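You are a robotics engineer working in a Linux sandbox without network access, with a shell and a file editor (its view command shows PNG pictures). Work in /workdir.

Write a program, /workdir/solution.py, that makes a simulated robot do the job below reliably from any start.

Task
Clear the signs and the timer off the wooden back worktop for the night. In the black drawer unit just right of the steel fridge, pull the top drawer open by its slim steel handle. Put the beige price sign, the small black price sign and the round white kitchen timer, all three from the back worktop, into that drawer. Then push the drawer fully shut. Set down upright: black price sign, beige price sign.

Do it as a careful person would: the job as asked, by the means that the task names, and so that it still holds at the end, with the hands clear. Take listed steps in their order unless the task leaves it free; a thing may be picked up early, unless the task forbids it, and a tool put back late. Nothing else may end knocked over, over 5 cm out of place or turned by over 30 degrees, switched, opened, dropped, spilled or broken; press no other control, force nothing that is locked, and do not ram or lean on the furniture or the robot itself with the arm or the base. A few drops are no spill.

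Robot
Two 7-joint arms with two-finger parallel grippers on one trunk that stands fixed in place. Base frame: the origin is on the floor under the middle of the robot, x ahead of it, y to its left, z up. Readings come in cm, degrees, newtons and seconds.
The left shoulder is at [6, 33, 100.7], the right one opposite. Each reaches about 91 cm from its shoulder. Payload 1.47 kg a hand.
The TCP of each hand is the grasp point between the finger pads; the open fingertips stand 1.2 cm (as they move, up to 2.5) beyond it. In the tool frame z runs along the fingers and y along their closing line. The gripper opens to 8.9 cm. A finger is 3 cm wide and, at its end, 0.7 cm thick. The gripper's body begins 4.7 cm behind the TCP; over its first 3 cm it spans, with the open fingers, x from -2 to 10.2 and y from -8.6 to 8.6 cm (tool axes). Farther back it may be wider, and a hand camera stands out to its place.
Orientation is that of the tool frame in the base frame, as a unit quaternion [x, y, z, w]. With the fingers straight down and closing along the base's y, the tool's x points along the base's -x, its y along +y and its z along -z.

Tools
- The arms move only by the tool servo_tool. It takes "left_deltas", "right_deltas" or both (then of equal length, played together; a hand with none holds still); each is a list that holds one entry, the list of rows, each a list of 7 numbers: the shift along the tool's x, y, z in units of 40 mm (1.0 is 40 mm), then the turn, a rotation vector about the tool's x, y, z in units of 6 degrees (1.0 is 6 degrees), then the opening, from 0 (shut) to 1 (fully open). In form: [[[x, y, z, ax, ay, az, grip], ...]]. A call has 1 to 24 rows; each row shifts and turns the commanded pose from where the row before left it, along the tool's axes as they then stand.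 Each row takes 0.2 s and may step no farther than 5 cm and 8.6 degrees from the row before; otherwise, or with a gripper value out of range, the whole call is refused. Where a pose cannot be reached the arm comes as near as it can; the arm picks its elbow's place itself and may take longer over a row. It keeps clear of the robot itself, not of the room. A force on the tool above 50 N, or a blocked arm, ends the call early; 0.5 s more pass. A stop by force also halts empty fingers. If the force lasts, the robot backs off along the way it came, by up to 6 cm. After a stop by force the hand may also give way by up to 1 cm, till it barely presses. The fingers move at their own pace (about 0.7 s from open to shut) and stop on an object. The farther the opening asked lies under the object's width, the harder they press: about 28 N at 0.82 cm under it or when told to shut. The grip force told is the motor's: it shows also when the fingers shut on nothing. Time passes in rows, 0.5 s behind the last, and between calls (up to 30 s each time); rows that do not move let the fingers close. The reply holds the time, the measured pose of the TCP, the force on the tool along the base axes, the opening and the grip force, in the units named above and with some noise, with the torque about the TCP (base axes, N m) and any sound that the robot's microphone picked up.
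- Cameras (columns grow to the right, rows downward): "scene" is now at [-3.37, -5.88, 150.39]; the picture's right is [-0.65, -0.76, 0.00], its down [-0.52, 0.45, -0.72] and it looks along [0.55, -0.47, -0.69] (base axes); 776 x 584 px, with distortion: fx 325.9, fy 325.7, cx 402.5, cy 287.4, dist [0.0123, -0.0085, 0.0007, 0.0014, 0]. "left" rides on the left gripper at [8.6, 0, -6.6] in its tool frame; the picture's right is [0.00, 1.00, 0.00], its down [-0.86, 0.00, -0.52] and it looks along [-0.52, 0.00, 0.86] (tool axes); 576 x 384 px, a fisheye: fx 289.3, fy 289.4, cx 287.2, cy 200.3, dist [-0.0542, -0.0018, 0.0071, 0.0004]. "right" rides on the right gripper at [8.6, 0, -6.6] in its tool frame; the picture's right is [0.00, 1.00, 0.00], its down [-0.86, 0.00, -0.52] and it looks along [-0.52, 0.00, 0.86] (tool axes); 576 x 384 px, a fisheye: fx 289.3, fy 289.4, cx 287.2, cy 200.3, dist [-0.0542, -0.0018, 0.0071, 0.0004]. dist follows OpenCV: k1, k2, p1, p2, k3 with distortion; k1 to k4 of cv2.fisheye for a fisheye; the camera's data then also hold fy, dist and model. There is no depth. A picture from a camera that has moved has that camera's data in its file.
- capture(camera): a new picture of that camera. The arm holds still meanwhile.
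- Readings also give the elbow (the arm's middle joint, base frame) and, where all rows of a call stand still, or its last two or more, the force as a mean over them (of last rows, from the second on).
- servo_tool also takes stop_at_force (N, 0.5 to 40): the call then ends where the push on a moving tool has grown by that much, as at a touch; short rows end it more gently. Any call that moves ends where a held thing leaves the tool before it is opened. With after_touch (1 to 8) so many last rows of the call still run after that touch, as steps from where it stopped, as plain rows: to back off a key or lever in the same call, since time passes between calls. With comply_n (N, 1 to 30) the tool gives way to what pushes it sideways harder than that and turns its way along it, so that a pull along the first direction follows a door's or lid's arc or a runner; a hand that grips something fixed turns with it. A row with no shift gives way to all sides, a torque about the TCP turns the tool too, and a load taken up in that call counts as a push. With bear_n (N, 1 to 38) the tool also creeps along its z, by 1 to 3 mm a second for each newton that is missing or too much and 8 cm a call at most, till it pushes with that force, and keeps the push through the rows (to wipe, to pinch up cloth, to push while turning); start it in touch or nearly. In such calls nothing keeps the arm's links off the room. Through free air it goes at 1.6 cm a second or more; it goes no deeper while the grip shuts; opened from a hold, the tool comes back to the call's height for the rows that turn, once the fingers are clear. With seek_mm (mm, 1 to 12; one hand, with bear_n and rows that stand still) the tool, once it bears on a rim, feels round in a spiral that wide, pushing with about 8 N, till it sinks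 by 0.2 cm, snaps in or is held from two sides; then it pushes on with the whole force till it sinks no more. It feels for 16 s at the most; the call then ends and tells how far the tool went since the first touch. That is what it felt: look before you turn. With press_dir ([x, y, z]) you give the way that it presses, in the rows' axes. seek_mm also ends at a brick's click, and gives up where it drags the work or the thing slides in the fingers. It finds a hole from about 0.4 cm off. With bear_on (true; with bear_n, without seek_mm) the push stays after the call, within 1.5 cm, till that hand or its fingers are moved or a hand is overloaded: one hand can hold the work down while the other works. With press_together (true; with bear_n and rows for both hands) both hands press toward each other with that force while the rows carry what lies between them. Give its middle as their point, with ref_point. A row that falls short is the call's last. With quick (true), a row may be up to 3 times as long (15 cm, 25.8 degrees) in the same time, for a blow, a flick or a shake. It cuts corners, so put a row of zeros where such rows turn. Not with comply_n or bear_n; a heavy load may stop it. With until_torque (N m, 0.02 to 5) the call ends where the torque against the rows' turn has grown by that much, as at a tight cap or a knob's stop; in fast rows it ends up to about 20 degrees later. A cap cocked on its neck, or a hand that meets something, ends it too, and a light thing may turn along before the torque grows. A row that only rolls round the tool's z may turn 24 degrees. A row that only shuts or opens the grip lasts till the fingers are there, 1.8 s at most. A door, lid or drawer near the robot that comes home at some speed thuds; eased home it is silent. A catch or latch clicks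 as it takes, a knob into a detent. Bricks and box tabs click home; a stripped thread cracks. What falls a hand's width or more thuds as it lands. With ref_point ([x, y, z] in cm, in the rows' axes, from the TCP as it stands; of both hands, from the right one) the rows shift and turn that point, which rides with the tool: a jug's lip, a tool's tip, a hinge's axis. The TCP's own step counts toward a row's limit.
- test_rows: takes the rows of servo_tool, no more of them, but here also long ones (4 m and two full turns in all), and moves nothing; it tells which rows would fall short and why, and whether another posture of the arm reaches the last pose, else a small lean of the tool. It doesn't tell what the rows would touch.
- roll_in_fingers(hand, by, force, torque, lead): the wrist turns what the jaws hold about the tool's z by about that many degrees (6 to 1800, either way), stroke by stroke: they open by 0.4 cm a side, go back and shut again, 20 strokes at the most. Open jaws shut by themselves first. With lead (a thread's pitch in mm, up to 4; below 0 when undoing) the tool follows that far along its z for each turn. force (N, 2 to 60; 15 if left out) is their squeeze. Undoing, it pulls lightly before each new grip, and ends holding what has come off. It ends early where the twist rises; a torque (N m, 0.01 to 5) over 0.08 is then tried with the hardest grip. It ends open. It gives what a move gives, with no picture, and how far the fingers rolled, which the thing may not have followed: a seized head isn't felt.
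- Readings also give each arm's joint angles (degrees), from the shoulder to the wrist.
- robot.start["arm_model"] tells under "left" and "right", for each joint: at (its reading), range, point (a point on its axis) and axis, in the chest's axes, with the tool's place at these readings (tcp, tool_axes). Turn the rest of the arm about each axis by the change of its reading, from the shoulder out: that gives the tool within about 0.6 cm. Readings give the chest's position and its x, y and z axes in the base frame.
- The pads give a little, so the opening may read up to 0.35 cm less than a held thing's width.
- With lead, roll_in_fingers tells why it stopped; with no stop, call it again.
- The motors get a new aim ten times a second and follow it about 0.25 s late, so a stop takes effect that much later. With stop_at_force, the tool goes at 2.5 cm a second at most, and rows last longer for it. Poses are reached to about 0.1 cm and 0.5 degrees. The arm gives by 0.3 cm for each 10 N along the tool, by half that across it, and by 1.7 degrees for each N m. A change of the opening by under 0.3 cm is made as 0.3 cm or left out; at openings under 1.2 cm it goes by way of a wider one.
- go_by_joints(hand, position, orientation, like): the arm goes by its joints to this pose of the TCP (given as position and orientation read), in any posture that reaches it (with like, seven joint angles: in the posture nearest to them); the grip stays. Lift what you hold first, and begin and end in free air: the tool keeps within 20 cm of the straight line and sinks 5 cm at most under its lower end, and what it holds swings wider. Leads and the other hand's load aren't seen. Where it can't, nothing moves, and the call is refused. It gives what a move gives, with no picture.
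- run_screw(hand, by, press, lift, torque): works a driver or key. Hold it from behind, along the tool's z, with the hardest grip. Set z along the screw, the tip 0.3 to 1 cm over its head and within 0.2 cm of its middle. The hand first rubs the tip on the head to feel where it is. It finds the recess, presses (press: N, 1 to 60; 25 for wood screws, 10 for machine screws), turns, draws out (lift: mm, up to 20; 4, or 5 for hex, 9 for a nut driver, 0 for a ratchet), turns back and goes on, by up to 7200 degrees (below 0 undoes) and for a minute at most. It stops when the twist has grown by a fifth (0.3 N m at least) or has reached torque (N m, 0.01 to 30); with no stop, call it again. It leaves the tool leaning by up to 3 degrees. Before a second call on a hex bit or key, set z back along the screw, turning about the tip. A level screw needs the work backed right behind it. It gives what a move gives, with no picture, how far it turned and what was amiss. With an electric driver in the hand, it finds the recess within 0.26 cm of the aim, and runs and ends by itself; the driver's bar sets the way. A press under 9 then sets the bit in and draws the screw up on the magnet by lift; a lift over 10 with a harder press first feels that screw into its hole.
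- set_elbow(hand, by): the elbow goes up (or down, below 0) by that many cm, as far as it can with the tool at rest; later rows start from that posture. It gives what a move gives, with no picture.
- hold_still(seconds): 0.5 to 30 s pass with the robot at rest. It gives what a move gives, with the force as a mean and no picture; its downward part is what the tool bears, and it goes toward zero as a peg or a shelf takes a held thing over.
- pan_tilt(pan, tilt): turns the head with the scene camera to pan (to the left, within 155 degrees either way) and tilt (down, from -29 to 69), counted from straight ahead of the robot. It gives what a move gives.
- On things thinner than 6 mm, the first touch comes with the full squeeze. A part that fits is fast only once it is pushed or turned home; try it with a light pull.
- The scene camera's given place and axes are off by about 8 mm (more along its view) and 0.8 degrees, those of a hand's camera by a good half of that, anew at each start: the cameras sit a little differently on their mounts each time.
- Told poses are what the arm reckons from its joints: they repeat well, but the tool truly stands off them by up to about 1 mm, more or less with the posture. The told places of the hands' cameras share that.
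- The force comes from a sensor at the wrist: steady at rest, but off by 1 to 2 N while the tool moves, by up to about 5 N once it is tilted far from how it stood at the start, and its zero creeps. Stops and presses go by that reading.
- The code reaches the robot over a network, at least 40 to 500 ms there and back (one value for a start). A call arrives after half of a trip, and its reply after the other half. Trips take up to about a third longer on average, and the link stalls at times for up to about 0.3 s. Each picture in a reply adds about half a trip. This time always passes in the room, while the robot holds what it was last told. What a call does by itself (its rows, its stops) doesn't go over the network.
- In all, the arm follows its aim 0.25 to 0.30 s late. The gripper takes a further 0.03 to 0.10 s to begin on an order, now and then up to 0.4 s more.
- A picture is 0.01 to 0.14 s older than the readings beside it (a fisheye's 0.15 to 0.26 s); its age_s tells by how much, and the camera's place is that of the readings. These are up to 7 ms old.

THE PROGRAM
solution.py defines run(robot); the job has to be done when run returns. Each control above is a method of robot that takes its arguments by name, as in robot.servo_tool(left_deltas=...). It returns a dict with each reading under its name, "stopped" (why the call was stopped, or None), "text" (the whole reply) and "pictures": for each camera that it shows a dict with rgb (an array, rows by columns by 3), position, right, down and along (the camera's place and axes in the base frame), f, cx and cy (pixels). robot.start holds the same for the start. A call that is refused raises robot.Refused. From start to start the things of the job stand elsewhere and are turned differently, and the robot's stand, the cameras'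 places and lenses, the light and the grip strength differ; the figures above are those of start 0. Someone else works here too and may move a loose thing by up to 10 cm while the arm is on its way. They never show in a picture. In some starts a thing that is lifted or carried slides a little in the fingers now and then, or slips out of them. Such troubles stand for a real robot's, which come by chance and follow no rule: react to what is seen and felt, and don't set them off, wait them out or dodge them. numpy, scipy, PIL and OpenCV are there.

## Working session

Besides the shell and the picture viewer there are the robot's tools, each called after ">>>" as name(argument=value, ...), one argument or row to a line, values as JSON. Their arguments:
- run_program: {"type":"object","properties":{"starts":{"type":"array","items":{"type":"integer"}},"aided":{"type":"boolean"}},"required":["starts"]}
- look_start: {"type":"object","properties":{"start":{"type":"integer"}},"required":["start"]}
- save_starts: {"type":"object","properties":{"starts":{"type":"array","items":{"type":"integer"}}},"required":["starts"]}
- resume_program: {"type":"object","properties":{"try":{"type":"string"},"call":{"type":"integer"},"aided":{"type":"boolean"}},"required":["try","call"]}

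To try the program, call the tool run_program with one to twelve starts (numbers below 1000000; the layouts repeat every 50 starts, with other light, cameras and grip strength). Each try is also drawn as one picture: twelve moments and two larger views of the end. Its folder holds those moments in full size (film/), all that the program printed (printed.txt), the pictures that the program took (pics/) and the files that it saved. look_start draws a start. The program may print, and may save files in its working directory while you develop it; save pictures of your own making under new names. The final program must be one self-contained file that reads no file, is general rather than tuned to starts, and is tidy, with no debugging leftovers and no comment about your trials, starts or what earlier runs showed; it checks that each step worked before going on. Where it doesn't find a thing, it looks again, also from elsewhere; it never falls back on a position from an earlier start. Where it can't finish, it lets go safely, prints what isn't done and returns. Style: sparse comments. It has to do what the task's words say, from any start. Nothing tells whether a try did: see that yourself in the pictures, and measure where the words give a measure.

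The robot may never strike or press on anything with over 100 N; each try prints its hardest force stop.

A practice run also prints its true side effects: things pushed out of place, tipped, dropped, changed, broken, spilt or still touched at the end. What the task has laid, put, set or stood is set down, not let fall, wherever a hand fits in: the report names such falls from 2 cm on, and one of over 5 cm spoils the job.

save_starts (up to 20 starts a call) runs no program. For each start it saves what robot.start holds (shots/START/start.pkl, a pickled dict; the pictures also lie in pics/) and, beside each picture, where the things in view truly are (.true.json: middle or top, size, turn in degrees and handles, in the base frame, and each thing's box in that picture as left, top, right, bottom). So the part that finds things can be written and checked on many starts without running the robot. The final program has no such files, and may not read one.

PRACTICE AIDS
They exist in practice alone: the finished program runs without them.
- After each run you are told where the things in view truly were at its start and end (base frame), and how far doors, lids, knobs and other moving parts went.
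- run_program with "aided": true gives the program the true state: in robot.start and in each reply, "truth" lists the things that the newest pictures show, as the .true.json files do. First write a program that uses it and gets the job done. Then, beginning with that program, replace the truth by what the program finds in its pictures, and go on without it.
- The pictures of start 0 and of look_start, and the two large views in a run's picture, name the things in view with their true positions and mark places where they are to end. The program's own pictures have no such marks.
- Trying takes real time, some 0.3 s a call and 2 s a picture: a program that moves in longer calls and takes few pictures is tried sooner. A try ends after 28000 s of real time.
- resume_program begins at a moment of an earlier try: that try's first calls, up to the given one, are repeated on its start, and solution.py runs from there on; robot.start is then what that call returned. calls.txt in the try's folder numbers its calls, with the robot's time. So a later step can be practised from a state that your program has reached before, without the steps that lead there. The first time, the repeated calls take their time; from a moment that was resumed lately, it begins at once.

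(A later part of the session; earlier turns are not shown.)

```bash
cd /workdir; ls; wc -l src/*.py dev/*.py; cat src/a_geom.py
```

```text
__pycache__
dev
pics
runs
shots
solution.py
src
start0
tab.py
  376 src/a_geom.py
  251 src/b_plan.py
   95 src/d_body.py
  214 src/e_job.py
   17 src/x_exp.py
   73 src/y_stub.py
  146 dev/base.py
   24 dev/carve.py
   16 dev/carve2.py
   32 dev/fake.py
    9 dev/mont.py
   23 dev/offline.py
   20 dev/ov.py
   15 dev/t1.py
   13 dev/truth.py
   28 dev/viz.py
 1352 total
"""Put the two price signs and the kitchen timer into the top drawer and shut it.

Lengths are in cm, angles in degrees, poses are 4x4 matrices (often in batches).
The work is done in the counter's frame, which is found in the pictures: its origin
is on the floor under the worktop's front edge, level with the middle of the drawer
unit; x points to the wall, y to the left, z up.
"""
from collections import namedtuple

import cv2
import numpy as np
from scipy.spatial import cKDTree
from scipy.spatial.transform import Rotation

HANDS = ('left', 'right')
OTHER = {'left': 'right', 'right': 'left'}
TIMER, BLACK, BEIGE, MUG, JUG = 'timer', 'black sign', 'beige sign', 'mug', 'jug'
WORKTOP, DRAWER_FLOOR, HANDLE_HEIGHT = 91.0, 76.8, 80.5
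OPEN = 8.9
LEAN = 12.0
# Clear L-shaped stands: width, length of the leaning plate, depth of the foot.
STANDS = {BEIGE: (12.0, 8.25, 4.0), BLACK: (7.8, 5.8, 2.55)}
TIMER_RADIUS, TIMER_HEIGHT = 3.1, 6.3
GRIP_WIDTHS = {BEIGE: 0.3, BLACK: 0.3, TIMER: 6.2}
OPENINGS = {BEIGE: (3.0, 4.6, 6.8, OPEN), BLACK: (3.0, 4.6, 6.8, OPEN), TIMER: (OPEN,)}
RELEASES = {BEIGE: 3.6, BLACK: 3.6, TIMER: 8.4}
HANDLE_OPENING = 4.0
# Twists and rocks that a pinch may give a sign, and the least that such a plan costs.
PINCH_KINDS = [((0,), (0,), 0), ((-30, -15, 0, 15, 30), (-24, -12, 0, 12, 24), 5),
               ((-45, -30, -15, 0, 15, 30, 45), (-48, -36, 36, 46, 56, 64), 9)]

# Furniture, as x, y and z ranges.
WORKTOP_SLAB = (0, 60, -77, 250, 87.5, WORKTOP)
CLUTTER = (0, 42, -38, 41, WORKTOP, 101.5)
FURNITURE = [
    (4, 60, -77, 250, 0, 87.5),         # cabinets
    (0, 60, -77, 250, 87.5, 88.5),      # worktop's overhang
    (-1, 4, -11, 11, 0, 68),            # lower drawer handles
    (-1, 4, 24.5, 250, 0, 87.5),        # fridge
    (-1, 4, -77, -62, 0, 87.5),         # cupboard handle
    (5.5, 60, -74, -38, 91, 103),       # oven base
    (1, 60, -74, -37.5, 103, 166),      # oven
    (-4, 1, -73, -38, 132.5, 136.5),    # oven handle
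    (4, 60, 41, 130, 91, 147),          # espresso machine
    (-4, 4, 58, 130, 104, 135),         # its levers
    (34, 60, 24, 41, 91, 126),          # milk carton and grinder
    (41.3, 49, -17.2, -6.8, 91, 106),   # sugar
    (41, 60, -29, 15, 114, 146),        # shelf and vase
    (58, 70, -77, 250, 91, 220),        # wall
    (0, 60, -77, 52, 164, 220),         # hood
    (-200, 60, -200, -110, 0, 200),     # display case
    (-200, -112, -200, 250, 0, 200),    # front counter
]
# The robot's plate, mast and head, in its base frame.
PLATE = (-13, 17.5, -46, 46, 66, 74.5)
MAST = [(-13.5, -6.5, -3.5, 3.5, 74, 146), (-16, 2, -9, 9, 141, 160)]

# Capsules round the right arm at zero angles, from the shoulder: link, two ends, radius.
ARM_CAPSULES = [
    (0, (0, 0, -22), (0, 0, -12), 6.0), (1, (0, -4, 0), (0, 4, 0), 5.4), (1, (0, -1, -7), (0, -1, -7), 5.2),
    (2, (0, 8, 0), (0, 7, 9), 5.2), (2, (0, 2, 11), (0, 0, 20), 5.0),
    (3, (2, 1, 24), (5.2, 3, 29.3), 4.9), (3, (5.2, -2.5, 29.3), (5.2, -2.5, 29.3), 4.9),
    (4, (5.2, -7.5, 29.3), (-2.5, -6.5, 37), 4.6), (4, (-2.5, -1, 39), (-2.5, 0, 49), 4.9),
    (5, (-2.5, -3, 53), (-2.5, -6.3, 57), 3.5), (5, (-2.5, -6.3, 60), (-2.5, -6, 63.5), 4.0),
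    (6, (-2.5, -2, 63.5), (-2.5, 2.5, 63.5), 4.3), (6, (-6, 1, 64), (-6.5, 0, 67.5), 4.4),
    (6, (-10.1, 0, 63), (-10.1, 0, 69), 4.3),
]
# Balls round the gripper's body and camera, in the tool frame: x, y, z, radius.
PALM_BALLS = [(x, y, -6.5, 2.3) for x in (-0.7, 0.7) for y in (-3.2, 0, 3.2)] + [
    (0, -2.2, -9.5, 3.3), (0, 2.2, -9.5, 3.3), (0, -1.4, -13, 3.8), (0, 1.4, -13, 3.8), (0, 0, -17, 4.1),
    (0, -4.8, -16.4, 1.2), (0, 4.8, -16.4, 1.2), (-4.2, 0, -10, 2.5), (6, 0, -10.6, 1.3), (9, 0, -8.2, 2.4)]
# Balls along a finger: x, y outward from the pad, z from the tip, radius.
FINGER_BALLS = [(x, r, z, r) for z, r in ((-0.4, 0.4), (-1.3, 0.55)) for x in (-1.1, 0, 1.1)] + [
    (x, r, z, r) for z, r in ((-2.4, 0.7), (-3.5, 0.8)) for x in (-0.8, 0.8)] + [
    (0, 1.5, -4.9, 1.3), (0, 2.6, -5.6, 1.4)]
FINGER_MARGIN, PALM_MARGIN, ARM_MARGIN = 0.3, 0.7, 1.6
JOINT_LOW = np.array([-170, -85, -150, 27, -168, -82, -170.0])
JOINT_HIGH = np.array([170, 110, 150, 160, 168, 150, 170.0])
JOINT_LEVER = np.radians([70, 70, 40, 50, 25, 27, 12])


class Failure(Exception):
    pass


def unit(v):
    return v / np.maximum(np.linalg.norm(v, axis=-1, keepdims=True), 1e-9)


def grid(*axes):
    return [a.ravel() for a in np.meshgrid(*axes, indexing='ij')]


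def stack(*parts):
    return np.stack(np.broadcast_arrays(*parts), -1).astype(float)


def pose(p=(0, 0, 0), R=np.eye(3)):
    p, R = np.asarray(p, float), np.asarray(R, float)
    T = np.zeros(np.broadcast_shapes(p.shape[:-1], R.shape[:-2]) + (4, 4))
    T[..., :3, :3], T[..., :3, 3], T[..., 3, 3] = R, p, 1
    return T


def shift(x=0, y=0, z=0):
    return pose(stack(x, y, z))


def turn(axis, degrees):
    i = 'xyz'.index(axis)
    j, k = (i + 1) % 3, (i + 2) % 3
    a = np.radians(degrees)
    T = pose(np.zeros(np.shape(a) + (3,)))
    T[..., j, j] = T[..., k, k] = np.cos(a)
    T[..., k, j], T[..., j, k] = np.sin(a), -np.sin(a)
    return T


def inverse(T):
    R = np.swapaxes(T[..., :3, :3], -1, -2)
    return pose(-(R @ T[..., :3, 3:])[..., 0], R)


def apply(T, points):
    return np.asarray(points) @ np.swapaxes(T[..., :3, :3], -1, -2) + T[..., None, :3, 3]


def rotation_vector(T):
    return Rotation.from_matrix(T[..., :3, :3]).as_rotvec(degrees=True)


def apart(A, B):
    """Distance and angle between two poses."""
    D = inverse(A) @ B
    return np.linalg.norm(D[:3, 3]), np.linalg.norm(rotation_vector(D))


DOWN = turn('y', 180)
HAND_CAMERA = pose((8.6, 0, -6.6)) @ turn('y', -31.1) @ turn('z', 90)


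class Solid:
    """A box, grown by `rim` in its own x and y; a cylinder is a grown line."""

    def __init__(self, ranges, frame=np.eye(4), rim=0.0):
        low, high = np.reshape(ranges, (3, 2)).T
        self.frame = frame @ pose((low + high) / 2)
        self.half, self.rim = (high - low) / 2, rim
        reach = np.abs(self.frame[:3, :3]) @ (self.half + (rim, rim, 0))
        self.low, self.high = self.frame[:3, 3] - reach, self.frame[:3, 3] + reach

    def distance(self, points):
        d = np.abs((points - self.frame[:3, 3]) @ self.frame[:3, :3]) - self.half
        side = np.hypot(np.maximum(d[..., 0], 0), np.maximum(d[..., 1], 0)) - self.rim
        side += np.minimum(np.maximum(d[..., 0], d[..., 1]), 0)
        outside = np.hypot(np.maximum(side, 0), np.maximum(d[..., 2], 0))
        return outside + np.minimum(np.maximum(side, d[..., 2]), 0)


def clearance(centres, radii, solids, enough=3.0):
    """For each set of balls, its least distance from the solids."""
    gap = np.full(len(centres), enough)
    if len(centres):
        low = centres.min(0) - radii[:, None] - enough
        high = centres.max(0) + radii[:, None] + enough
        for solid in solids:
            near = np.all((low < solid.high) & (high > solid.low), 1)
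            if near.any():
                gap = np.minimum(gap, (solid.distance(centres[:, near]) - radii[near]).min(1))
    return gap


def drawer_solids(out):
    frame = shift(-out)
    return [Solid(r, frame) for r in [
        (4, 5.8, -24, 24, 69, 87.5), (5.8, 6.9, -21.2, 21.2, 74, 84.4),
        (5.8, 50, 20, 21.2, 74, 84.4), (5.8, 50, -21.2, -20, 74, 84.4),
        (-0.6, 0.6, -10, 10, 79.9, 81.1), (0, 4, 7.5, 8.5, 80, 81), (0, 4, -8.5, -7.5, 80, 81)]]


def supports(out):
    return [Solid(WORKTOP_SLAB), Solid((5.8, 50, -21, 21, 74, DRAWER_FLOOR), shift(-out))]


def thing_solids(name, T):
    """A sign's frame is at the middle of its plate's lower edge, y to the back."""
    if name in STANDS:
        width, length, depth = STANDS[name]
        return [Solid((-width / 2, width / 2, -0.25, 0.25, 0, length), T @ turn('x', -LEAN)),
                Solid((-width / 2, width / 2, 0, depth, 0, 0.3), T)]
    if name == TIMER:
        return [Solid((0, 0, 0, 0, 0, TIMER_HEIGHT), T, TIMER_RADIUS)]
    return [Solid((0, 0, 0, 0, 0, 10), T, 4.2), Solid((0, 7, 0, 0, 1, 9.5), T, 1.2)]


def thing_balls(name):
    if name == TIMER:
        angle, z = grid(np.radians(np.arange(0, 360, 30)), (0.6, 3.1, 5.7))
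        return stack(2.55 * np.cos(angle), 2.55 * np.sin(angle), z, 0.6)
    width, length, depth = STANDS[name]
    across = np.linspace(0.3 - width / 2, width / 2 - 0.3, 7)
    x, z = grid(across, np.linspace(0.3, length - 0.3, 4))
    points = np.vstack([apply(turn('x', -LEAN), stack(x, 0, z)), stack(across, depth - 0.3, 0.3)])
    return np.column_stack([points, np.full(len(points), 0.3)])


def gripper_balls(width):
    """Balls round the gripper at this opening, their radii with the margin to keep."""
    tip = 1.2 + np.sqrt(5.5 ** 2 - (width / 2 - 0.85) ** 2) - 4.16
    finger = np.array(FINGER_BALLS) + (0, width / 2, tip, FINGER_MARGIN)
    knuckle = (0, 4.0 + 3.1 * width / OPEN, -4.4 - 2.2 * width / OPEN, 1.4 + FINGER_MARGIN)
    side = np.vstack([finger, knuckle])
    return np.vstack([side, side * (1, -1, 1, 1), np.array(PALM_BALLS) + (0, 0, 0, PALM_MARGIN)])


def ball_clearance(balls, poses, solids):
    flat = poses.reshape(-1, 4, 4)
    return clearance(apply(flat, balls[:, :3]), balls[:, 3], solids).reshape(poses.shape[:-2])


class Arm:
    def __init__(self, start, hand):
        model = start['arm_model'][hand]
        chest = pose(start['chest position'], np.transpose(start['chest axes']))
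        axes = unit(np.array(model['axis']) @ chest[:3, :3].T)
        points = apply(chest, model['point'])
        tool = chest @ pose(model['tcp'], Rotation.from_matrix(np.transpose(model['tool_axes'])).as_matrix())
        for i in reversed(range(7)):
            R = Rotation.from_rotvec(-model['at'][i] * axes[i], degrees=True).as_matrix()
            back = pose(points[i] - R @ points[i], R)
            axes[i + 1:], points[i + 1:], tool = axes[i + 1:] @ R.T, apply(back, points[i + 1:]), back @ tool
        self.axes, self.points, self.zero = axes, points, tool
        self.cross = np.cross(np.eye(3), axes[:, None])
        self.mount = np.eye(4)
        mirror = (1, -1 if hand == 'left' else 1, 1)
        balls = [(link, *(points[0] + p * mirror), radius) for link, a, b, radius in ARM_CAPSULES
                 for p in np.linspace(a, b, 1 + int(np.ceil(np.linalg.norm(np.subtract(a, b)) / 4.6)))]
        self.link, self.shape = np.array(balls)[:, 0].astype(int), np.array(balls)[:, 1:]
        spread = np.random.default_rng(0).normal(size=(60000, 7)) * (60, 35, 35, 45, 55, 50, 130)
        q = spread + (10, 15, 0, 95, 0, 45, 0)
        self.library = q[np.all((q > JOINT_LOW) & (q < JOINT_HIGH), 1)]
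        self.index = cKDTree(self.features(self.tool(self.library)))

    @staticmethod
    def features(T):
        return np.concatenate([T[:, :3, 3], 25 * T[:, :3, 2], 14 * T[:, :3, 0]], 1)

    @property
    def shoulder(self):
        return apply(self.mount, self.points[:1])[0]

    def links(self, q):
        q = np.radians(np.atleast_2d(q))[..., None, None]
        R = np.eye(3) + np.sin(q) * self.cross + (1 - np.cos(q)) * (self.cross @ self.cross)
        joints = pose(self.points - (R @ self.points[..., None])[..., 0], R)
        links = [np.broadcast_to(self.mount, (len(q), 4, 4))]
        for i in range(7):
            links.append(links[-1] @ joints[:, i])
        return np.stack(links, 1)

    def tool(self, q):
        return self.links(q)[:, 7] @ self.zero

    def within_reach(self, T):
        s = apply(inverse(T), self.shoulder[None])[..., 0, :]
        return np.hypot(np.hypot(s[..., 0], s[..., 1]) - 7.6, s[..., 2] + 24.7) < 64.8

    def seeds(self, T, count):
        return self.library[self.index.query(self.features(inverse(self.mount) @ T), count)[1]]

    def solve(self, T, q, steps=25):
        """Damped least squares from q; gives the angles and whether they reach T."""
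        q = np.array(q, float)
        error = np.zeros(len(q))
        todo = np.arange(len(q))
        for _ in range(steps):
            if not len(todo):
                break
            links = self.links(q[todo])
            now = links[:, 7] @ self.zero
            spin = rotation_vector(T[todo] @ np.swapaxes(pose(R=now[:, :3, :3]), 1, 2))
            miss = np.concatenate([T[todo, :3, 3] - now[:, :3, 3], 25 * np.radians(spin)], 1)
            error[todo] = np.linalg.norm(miss, axis=1)
            axes = (links[:, 1:, :3, :3] @ self.axes[..., None])[..., 0]
            points = apply(links[:, 1:], self.points[:, None])[:, :, 0]
            J = np.concatenate([np.cross(axes, now[:, None, :3, 3] - points), 25 * axes], 2)
            damping = (0.3 + 3 * error[todo])[:, None, None] * np.eye(6)
            step = J @ np.linalg.solve(np.swapaxes(J, 1, 2) @ J + damping, miss[..., None])
            q[todo] = np.clip(q[todo] + np.degrees(step[..., 0]), JOINT_LOW - 4, JOINT_HIGH + 4)
            todo = todo[error[todo] > 0.03]
        return q, (error < 0.1) & np.all((q > JOINT_LOW - 3) & (q < JOINT_HIGH + 3), 1)

    def follow(self, ways, q):
        """Joint paths along rows of poses, starting near q, and whether they hold."""
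        q, good = self.solve(ways[:, 0], q, 35)
        path = [q]
        for i in range(1, ways.shape[1]):
            q = q.copy()
            q[good], reached = self.solve(ways[good, i], q[good])
            good[good] = reached
            good &= np.abs(q - path[-1]).max(1) < 35
            path.append(q)
        return np.stack(path, 1), good

    def balls(self, q, width):
        links = self.links(q)
        hand = gripper_balls(width)
        arm = apply(links[:, self.link], self.shape[:, None, :3])[:, :, 0]
        centres = np.concatenate([arm, apply(links[:, 7] @ self.zero, hand[:, :3])], 1)
        return centres, np.concatenate([self.shape[:, 3] + ARM_MARGIN, hand[:, 3]])

    def clearance(self, q, width, solids, hand=True):
        """Least distance from the solids; below zero also where the arm meets itself."""
        centres, radii = self.balls(q, width)
        link = np.concatenate([self.link, np.full(len(radii) - len(self.link), 7)])
        moving = (link > 0) & (hand | (link < 7))
        gap = clearance(centres[:, moving], radii[moving], solids)
        big = (link < 7) | (radii > 2.9)
        i, j = np.nonzero((link[None] - link[:, None] >= 3) & (link > 4) & big & big[:, None])
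        own = np.linalg.norm(centres[:, i] - centres[:, j], axis=2) - radii[i] - radii[j] + ARM_MARGIN
        return np.minimum(gap, 4 * own.min(1))

    def solids(self, q, width):
        centres, radii = self.balls(q, width)
        return [Solid((0, 0, 0, 0, -r, r), pose(c), r) for c, r in zip(centres[0], radii) if r > 0.9]


def joint_distance(a, b):
    return np.linalg.norm((a - b) * JOINT_LEVER, axis=-1)


def awkwardness(q):
    near_limit = np.maximum(12 - np.minimum(q - JOINT_LOW, JOINT_HIGH - q), 0)
    return (np.abs(q[..., 2]) + np.abs(q[..., 4])) / 90 + near_limit.sum(-1) / 8


def tightness(gap):
    return np.where(gap < 0, np.inf, 1.5 * np.maximum(1.6 - gap, 0) ** 2)


def route(start, goal, free, rng, rounds=16):
    """A short chain of straight joint moves on which free(q) holds, or None."""
    def open_between(a, b):
        passable = np.ones(len(a), bool)
        for spacing in (25.0, 7.0, 1.8):
            edges = np.nonzero(passable)[0]
            if len(edges):
                counts = np.ceil(joint_distance(a[edges], b[edges]) / spacing).astype(int) + 1
                edge = np.repeat(edges, counts)
                part = np.concatenate([np.arange(1, n + 1) / n for n in counts])[:, None]
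                passable[edge[~free(a[edge] + part * (b[edge] - a[edge]))]] = False
        return passable

    def length(chain):
        return joint_distance(np.array(chain[1:]), np.array(chain[:-1])).sum()

    if open_between(start[None], goal[None])[0]:
        return [start, goal]
    trees = [[start]], [[goal]]
    for attempt in range(rounds):
        side = attempt % 2
        own, other = (np.array([chain[-1] for chain in trees[k]]) for k in (side, 1 - side))
        parent = rng.integers(len(own), size=150) * (rng.random(150) < 0.6)
        noise = rng.normal(size=(150, 7)) * 18 * rng.uniform(0.2, 1.2 + 0.15 * attempt, (150, 1))
        new = own[parent] + rng.uniform(0, 0.6, (150, 7)) * (other[0] - own[parent]) + noise
        new = np.clip(new, JOINT_LOW, JOINT_HIGH)
        keep = np.nonzero(free(new))[0][:50]
        keep = keep[open_between(own[parent[keep]], new[keep])]
        grown = [trees[side][parent[k]] + [new[k]] for k in keep]
        trees[side].extend(grown)
        nearest = joint_distance(new[keep, None], other).argmin(1)
        i, j = np.unique([np.tile(np.arange(len(keep)), 2), np.append(nearest, 0 * nearest)], axis=1)
        chains = [grown[i[k]] + trees[1 - side][j[k]][::-1] for k in np.nonzero(open_between(new[keep[i]], other[j]))[0]]
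        if chains:
            return min(chains, key=length)[::1 - 2 * side]
    return None
```

```bash
cd /workdir; cat src/b_plan.py src/d_body.py
```

```text
Grasp = namedtuple('Grasp', 'hand way path opening closing spans seat hold cost')
Carry = namedtuple('Carry', 'way end cost')


def placed(p):
    """Poses from rows of x, y, z, yaw, rock and roll."""
    p = np.asarray(p, float)
    return pose(p[..., :3]) @ turn('z', p[..., 3]) @ turn('x', p[..., 4]) @ turn('y', p[..., 5])


def placement(T):
    return np.concatenate([T[:3, 3], Rotation.from_matrix(T[:3, :3]).as_euler('ZXY', degrees=True)])


def sweep(keys, counts):
    legs = [np.linspace(a, b, n + 1, axis=1)[:, 1:] for a, b, n in zip(keys, keys[1:], counts)]
    return np.concatenate([keys[0][:, None]] + legs, 1)


def cheapest(cost, count):
    order = np.argsort(cost, kind='stable')[:count]
    return order[np.isfinite(cost[order])]


def postures(arm, ways, opening, solids, seeds=5):
    """Joint paths along the ways: the way that each follows, the paths, their costs."""
    index = np.nonzero(arm.within_reach(ways).all(1))[0]
    if not len(index):
        return index, np.zeros((0, ways.shape[1], 7)), np.zeros(0)
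    q = arm.seeds(ways[index, 0], 3 * seeds)[:, ::3].reshape(-1, 7)
    index = np.repeat(index, seeds)
    path, good = arm.follow(ways[index], q)
    return index[good], path[good], path_cost(arm, path[good], opening, solids)


def path_cost(arm, path, opening, solids):
    gap = arm.clearance(path.reshape(-1, 7), opening, solids, hand=False)
    return tightness(gap.reshape(path.shape[:2]).min(1)) + awkwardness(path).max(1)


def sign_pinches(name, T, twists, rocks, arm):
    """Pinches on the plate's faces: the sign's and the tool's poses and the opening, stage by stage.

    Where the arm cannot line up with the plate, the closing fingers twist the sign
    on the worktop or rock it over the edge of its foot, and the hand goes with it.
    """
    width, length, depth = STANDS[name]
    along, down, slant, flip, twist, rock = grid(
        np.linspace(-1, 1, 5) * (width / 2 - 1), (0.2, 0.9, 1.8), np.arange(-75, 76, 12.5), (0, 180), twists, rocks)
    on_plate = shift(along, 0, length - down) @ turn('y', 180 + slant) @ turn('z', flip)
    x, z = grid(np.linspace(-1.2, 1.2, 5), np.linspace(-1.0, 2.2, 5))
    pad = apply(on_plate, stack(x, 0, z))
    cover = ((np.abs(pad[..., 0]) < width / 2) & (pad[..., 2] < length)).mean(1)
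    hold = turn('x', -LEAN) @ on_plate
    part, heel = np.linspace(0, 1, 7)[:, None], depth * (rock < 0)
    stages = T @ shift(along, 1) @ turn('z', part * twist) @ shift(-along, heel - 1)
    stages = np.swapaxes(stages @ turn('x', part * rock) @ shift(y=-heel), 0, 1)
    off_middle = np.abs(along) / width * 2
    cost = (slant / 55) ** 2 + 0.6 * off_middle ** 2 + 2 * np.maximum(0.75 - cover, 0)
    cost += np.hypot(twist, rock) / 7 + (twist / 22) ** 2 * off_middle
    keep = (cover > 0.55) & arm.within_reach(stages[:, -1] @ hold)
    stages, hold, cost, along = stages[keep], hold[keep], cost[keep], along[keep]

    plates = stages @ turn('x', -LEAN)
    edge = (plates @ shift(along, 0, length)[:, None])[..., :3, 3]
    tools = pose(edge - edge[:, -1:]) @ (stages[:, -1] @ hold)[:, None]
    plates = inverse(tools) @ plates
    x, z = grid((-1.9, 0, 1.9), np.arange(-3.0, 2.6, 0.5))
    normal, origin = plates[..., None, :3, 1], plates[..., None, :3, 3]
    y = ((normal * (origin - stack(x, 0, z))).sum(-1)) / normal[..., 1]
    hit = (stack(x, y, z) - origin) @ plates[..., :3, :3]
    between = (np.abs(hit[..., 0]) < width / 2 + 0.3) & (hit[..., 2] < length + 0.3)
    low, high = np.where(between, y, 9).min(-1), np.where(between, y, -9).max(-1)
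    cost[(high < low).any(1)] = np.inf
    return stages, tools @ shift(y=(low + high) / 2), high - low + 0.6, cost


def timer_pinches(T):
    heading, slant, back, height = grid(np.arange(0, 360, 10), np.arange(-70, 71, 10), (0, 0.6, 1.2), (2.3, 2.8, 3.3))
    tools = T @ shift(z=height) @ turn('z', heading) @ turn('y', 180 + slant) @ shift(z=-back)
    cost = (slant / 55) ** 2 + 0.5 * back + 0.5 * np.abs(height - 2.8)
    tools = np.repeat(tools[:, None], 3, 1)
    return np.broadcast_to(T, tools.shape), tools, np.full(tools.shape[:2], 7.0), cost


def grasps(arm, hand, name, pinches, room, bases, others):
    """The pinches that the arm can make, each with its way in from free air."""
    stages, tools, spans, cost = pinches
    if not len(cost):
        return []
    T, walls, solids = stages[0, 0], room + others, room + bases + others
    up = (T @ turn('x', -LEAN))[:3, 2] if name in STANDS else np.array([0, 0, 1.0])
    rise, back = np.array([5.5, 5.5, 5.5, 3.7, 1.8, 0]), np.array([5, 2.5, 0, 0, 0, 0])
    ways = np.concatenate([pose(rise[:, None] * up) @ tools[:, :1] @ shift(z=-back), tools[:, -1:]], 1)
    index = np.nonzero(arm.within_reach(ways).all(1) & np.isfinite(cost))[0]
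    hold = inverse(stages[:, -1]) @ tools[:, -1]
    shut = gripper_balls(GRIP_WIDTHS[name])
    palm = ball_clearance(shut[-len(PALM_BALLS):], hold[index], thing_solids(name, np.eye(4))) + 1.0
    gap = np.minimum(ball_clearance(shut, tools[index, -1], solids), palm)
    index, gap = index[gap > 0], gap[gap > 0]
    swept = ball_clearance(thing_balls(name), stages[index, ::2], walls)
    gap = np.minimum(gap, np.where(swept < swept[:, :1] - 0.1, swept, 3).min(1))
    found = []
    for opening in OPENINGS[name]:
        fits = (gap > 0) & (spans[index, 0] < opening) & (spans[index, 0] > opening - 5)
        some, balls = index[fits], gripper_balls(opening)
        around = np.minimum(ball_clearance(balls, ways[some, :-1], walls).min(1),
                            ball_clearance(balls, ways[some, -2], bases) * 3)
        inside = ball_clearance(balls[:-len(PALM_BALLS)], ways[some, :-1], thing_solids(name, T)).min(1)
        total = cost[some] + tightness(np.minimum(gap[fits], around)) + tightness(inside + 0.1) + 0.05 * opening
        best = cheapest(total, 480)
        best = np.concatenate([best[:100], best[100::5]])
        which, path, strain = postures(arm, ways[some[best], ::-1], opening, solids)
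        total = total[best[which]] + strain
        for k in cheapest(total, 300):
            i = some[best[which[k]]]
            found.append(Grasp(hand, ways[i, :-1], path[k, ::-1], opening, tools[i], spans[i],
                               stages[i, -1], hold[i], total[k]))
    return found


def distinct(candidates, count):
    chosen = []
    for grasp in sorted(candidates, key=lambda g: g.cost):
        if all(grasp.hand != g.hand or np.abs(grasp.path[-1] - g.path[-1])[3:].max() > 14 for g in chosen):
            chosen.append(grasp)
            if len(chosen) == count:
                break
    return chosen


def drawer_spots(out):
    x, y, yaw = grid(np.arange(9.5 - out, -2, 2.0), np.arange(-15, 16, 2.5), np.arange(-180, 180, 15))
    return stack(x, y, DRAWER_FLOOR, yaw, 0, 0), 0.08 * (15 - np.abs(y))


def worktop_spots(name, arms):
    """Places near the front where a thing can be taken afresh from above."""
    x, y, yaw = grid((6.5, 10, 14, 18), np.arange(-27, 34, 4), np.arange(-180, 180, 15))
    costs = []
    for arm in arms.values():
        dx, dy = x - arm.shoulder[0], y - arm.shoulder[1]
        across = np.abs(np.sin(np.arctan2(dy, dx) - np.radians(yaw))) * (name in STANDS)
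        costs.append(np.maximum(np.hypot(dx, dy) - 60, 0) * (0.15 + 0.4 * across))
    return stack(x, y, WORKTOP, yaw, 0, 0), np.min(costs, 0) + 0.2 * np.maximum(-18 - y, 0)


def plan_carry(arm, q, name, seat, hold, spots, room, bases, others):
    """A way that keeps the thing low and over the worktop or the drawer, to one of the spots.

    Ways are rows of the tool's place and the thing's yaw, rock and roll.
    """
    width, release = GRIP_WIDTHS[name], RELEASES[name]
    walls, solids, wrist = room + others, room + bases + others, pose(R=hold[:3, :3])
    thing, shut = thing_balls(name), gripper_balls(width)
    ends, cost = spots
    gap = ball_clearance(thing, placed(ends), walls)
    ends, cost = ends[gap > 1.2], (cost + 0.5 * (3 - gap) ** 2)[gap > 1.2]
    tool = placed(ends) @ hold
    ends[:, :3] = tool[:, :3, 3]
    floor = ball_clearance(shut, tool, bases)
    gap = ball_clearance(gripper_balls(release), shift(z=np.array([0, 4, 8])) @ tool[:, None], walls).min(1)
    cost = cost + tightness(np.where((floor > -0.2) & arm.within_reach(tool), gap - 0.5, -1))
    start = np.concatenate([(seat @ hold)[:3, 3], placement(seat)[3:]])
    swing = (ends[:, 3] - start[3] + 180) % 360 - 180
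    ends, swing = np.tile(ends, (2, 1)), np.concatenate([swing, swing - 360 * np.sign(swing)])
    ends[:, 3] = start[3] + swing
    cost = np.tile(cost, 2) + np.abs(swing) / 150
    best = np.concatenate([cheapest(np.where(np.round(swing / 30) == k, cost, np.inf), 60)[::4] for k in range(-8, 9)])
    if not len(best):
        return None
    ends, cost = ends[best], cost[best]
    direct = placed(sweep([np.tile(start, (len(ends), 1)), ends], [9])) @ wrist
    path, good = arm.follow(direct, np.tile(q, (len(ends), 1)))
    cost[good] += path_cost(arm, path[good, -1:], release, solids)
    best = cheapest(np.where(good, cost, np.inf), 30)[::3]
    if not len(best):
        return None

    pick, height, retreat, early, lane = grid(best, (0, 5.5, 10), (0, 8), (0, 0.6), (0, 1))
    ends, cost = ends[pick], cost[pick] + 0.25 * height + 0.03 * retreat
    first = np.tile(start, (len(pick), 1))
    lifted = first + (0, 0, 1.6, 0, 0, 0)
    raised, above = lifted.copy(), ends.copy()
    raised[:, :2] -= retreat[:, None] * (seat @ hold)[:2, 2]
    raised[:, 2] = above[:, 2] = max(WORKTOP + hold[2, 3], start[2]) + 1.8 + height
    via = raised + early[:, None] * (above - raised)
    via[:, 0] = np.minimum(raised[:, 0], np.maximum(ends[:, 0], 4))
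    via[:, 1] = np.where(lane, ends[:, 1], np.clip(raised[:, 1], -15, 15))
    keys = [first, lifted, raised, via, above, ends]
    fine = placed(sweep(keys, (1, 8, 22, 18, 10))) @ wrist
    gap = np.minimum(ball_clearance(thing, fine @ inverse(hold), walls), ball_clearance(shut, fine, walls))
    gap += np.maximum(1.2 - gap[:, :1], 0) * np.clip(1.5 - np.arange(gap.shape[1]) / 16, 0, 1)
    under = ball_clearance(thing, fine[:, 1:-4] @ inverse(hold), bases).min(1)
    cost = cost + tightness(np.where(under > 0.3, gap.min(1) - 0.6, -1))
    for best in np.split(cheapest(cost, len(cost)), [20, 70]):
        if len(best):
            ways = placed(sweep([key[best] for key in keys], (1, 3, 8, 8, 4))) @ wrist
            path, good = arm.follow(ways, np.tile(q, (len(best), 1)))
            total = np.where(good, cost[best], np.inf)
            total[good] += path_cost(arm, path[good], width, solids)
            for k in cheapest(total, 1):
                return Carry(ways[k], ways[k, -1] @ inverse(hold), total[k])
    return None


def plan_stroke(arms, start, goal, room):
    """The hold on the handle that takes the drawer farthest from `start` toward `goal`."""
    pitch, swing, side, flip = grid((15, 25, 35, 45, 55, 62), np.arange(-45, 46, 15), (-4, 0, 4), (0, 180))
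    hold = shift(0, side, HANDLE_HEIGHT) @ turn('y', 90 + pitch) @ turn('z', 90) @ turn('y', swing) @ turn('z', flip)
    hold = hold @ shift(z=-0.3)
    cost = ((pitch - 48) / 22) ** 2 + (swing / 40) ** 2 + 0.05 * np.abs(side)
    balls, retreat = gripper_balls(HANDLE_OPENING), shift(z=-np.array([7.0, 3.5, 0]))
    for end in np.linspace(goal, start, 7)[:-1]:
        outs = np.linspace(start, end, 8)
        ways = np.concatenate([shift(-start) @ hold[:, None] @ retreat[:-1], shift(-outs) @ hold[:, None],
                               shift(-end) @ hold[:, None] @ retreat[1::-1]], 1)
        gap = np.minimum(ball_clearance(balls, hold[:, None] @ retreat, drawer_solids(0)).min(1) + 0.6,
                         ball_clearance(balls, ways, room['left'][:len(FURNITURE)] + supports(0)).min(1))
        index = cheapest(cost + tightness(gap), 300)
        found = []
        for hand, arm in arms.items():
            solids = room[hand] + supports(0)
            which, path, strain = postures(arm, ways[index], HANDLE_OPENING, solids, 6)
            for k, out in ((1, start), (5, outs[3]), (9, end)):
                strain += tightness(arm.clearance(path[:, k], HANDLE_OPENING, drawer_solids(out), hand=False))
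            total = (cost + tightness(gap))[index[which]] + strain
            found += [(total[k], hand, ways[index[which[k]]], path[k], end) for k in cheapest(total, 5)]
        for _, *stroke in sorted(found, key=lambda f: f[0]):
            yield stroke


def rest_posture(arm, partner, room):
    """A folded posture that leaves the other arm and the head's view free."""
    swing, lean, bend, wrist = grid(np.arange(-90, 91, 15), (-75, -50, -25), (95, 120, 145), (45, 90))
    q = stack(swing, lean, 0, bend, 0, wrist, 0)
    x, y, z = grid((-25, 0, 25), (-25, 0, 25), (85, 105, 125))
    sources = [partner.shoulder, partner.shoulder + (0, 0, 25), apply(arm.mount, [(-3, 0, 150)])[0]]
    busy = np.concatenate([np.linspace(source, stack(x, y, z), 8).reshape(-1, 3) for source in sources])
    distance = cKDTree(busy).query(arm.balls(q, OPEN)[0][:, arm.link.tolist().index(3):])[0]
    gap = arm.clearance(q, OPEN, room)
    cost = np.maximum(32 - distance, 0).mean(1) + 0.5 * np.maximum(25 - distance.min(1), 0) + np.abs(swing) / 25
    return q[np.argmin(cost + tightness(gap - 1.2))]


def camera_poses(target, heading, pitch, distance, roll):
    """Tool poses from which the hand camera looks at the target."""
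    camera = pose(target) @ turn('z', heading) @ turn('y', 90 + pitch) @ shift(z=-distance) @ turn('z', roll - 90)
    return camera @ turn('x', -6) @ inverse(HAND_CAMERA)


class Body:
    """The robot, seen from the counter's frame."""

    def __init__(self, robot):
        self.robot, self.reading = robot, robot.start
        self.arms = {hand: Arm(robot.start, hand) for hand in HANDS}
        self.opening = dict.fromkeys(HANDS, OPEN)
        self.rng = np.random.default_rng(1)
        self.set_mount(np.eye(4))

    def set_mount(self, mount):
        self.mount = mount
        for arm in self.arms.values():
            arm.mount = mount

    def tool(self, hand):
        R = Rotation.from_quat(self.reading[hand + '_orientation']).as_matrix()
        return self.mount @ pose(self.reading[hand + '_position'], R)

    def joints(self, hand):
        return np.array(self.reading[hand + '_joint angles'], float)

    def width(self, hand):
        return self.reading[hand + '_grip_width']

    def force(self, hand):
        return self.mount[:3, :3] @ self.reading[hand + '_wrist_force']

    def servo(self, hand, rows, **options):
        """Rows of shift, turn and opening; False if something stopped the arm."""
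        self.opening[hand] = rows[-1][6]
        rows = np.array(rows) / (4, 4, 4, 6, 6, 6, OPEN)
        self.reading = self.robot.servo_tool(**{hand + '_deltas': [rows.tolist()]}, **options)
        return not self.reading['stopped']

    def move(self, hand, way, step=2.5, openings=None, **options):
        """Along straight lines through the poses; False if something stopped the arm."""
        rows, now, opening = [], self.tool(hand), self.opening[hand]
        way = np.reshape(way, (-1, 4, 4))
        for target, wanted in zip(way, [opening] * len(way) if openings is None else openings):
            distance, angle = apart(now, target)
            count = max(1, int(np.ceil(max(distance / step, angle / 6.5) - 0.01)))
            spin = rotation_vector(inverse(now) @ target) / count
            R, each = now[:3, :3], (target - now)[:3, 3] / count
            for between in np.linspace(opening, wanted, count + 1)[1:]:
                rows.append([*(each @ R), *spin, between])
                R = R @ Rotation.from_rotvec(spin, degrees=True).as_matrix()
            now, opening = target, wanted
        parts = np.array_split(np.array(rows), int(np.ceil(len(rows) / 24)))
        return all(self.servo(hand, part, **options) for part in parts)

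    def grip(self, hand, opening):
        self.servo(hand, [[0] * 6 + [opening]])
        return self.width(hand)

    def press(self, hand, direction, force, seconds, zero=np.zeros(3)):
        """Creep that way till the tool bears with this force over the sensor's zero; gives the push."""
        rows = [[0] * 6 + [self.opening[hand]]] * round(seconds * 5)
        self.servo(hand, rows, bear_n=force + max(-float(zero @ direction), 0),
                   press_dir=(np.array(direction) @ self.tool(hand)[:3, :3]).tolist())
        return (zero - self.force(hand)) @ direction

    def travel(self, hand, goal, solids):
        """By the joints through free air; False if no way is found."""
        arm, opening = self.arms[hand], self.opening[hand]
        ends = np.array([self.joints(hand), goal])
        gaps = arm.clearance(ends, opening, solids)

        def free(q):
            needed = (gaps - 0.3 + 0.05 * margin * joint_distance(q[:, None], ends)).min(1)
            return arm.clearance(q, opening, solids) > np.minimum(needed, margin)

        for margin in (2.4, 1.0, 0.2):
            chain = route(*ends, free, self.rng)
            if chain:
                return all(self.swing(hand, a, b) for a, b in zip(chain, chain[1:]))
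        return False

    def swing(self, hand, a, b):
        arm = self.arms[hand]
        tools = inverse(self.mount) @ arm.tool(np.linspace(a, b, 15))
        places = tools[:, :3, 3]
        bulge = np.linalg.norm(places - np.linspace(places[0], places[-1], 15), axis=1).max()
        if bulge < 13 and places[:, 2].min() > places[[0, -1], 2].min() - 3 and np.abs(a - b).max() < 150:
            try:
                self.reading = self.robot.go_by_joints(
                    hand=hand, position=places[-1].tolist(), like=b.tolist(),
                    orientation=Rotation.from_matrix(tools[-1, :3, :3]).as_quat().tolist())
                return not self.reading['stopped']
            except self.robot.Refused:
                if joint_distance(a, b) < 25:
                    return self.move(hand, self.mount @ tools[2::3])
        return self.swing(hand, a, (a + b) / 2) and self.swing(hand, (a + b) / 2, b)
```

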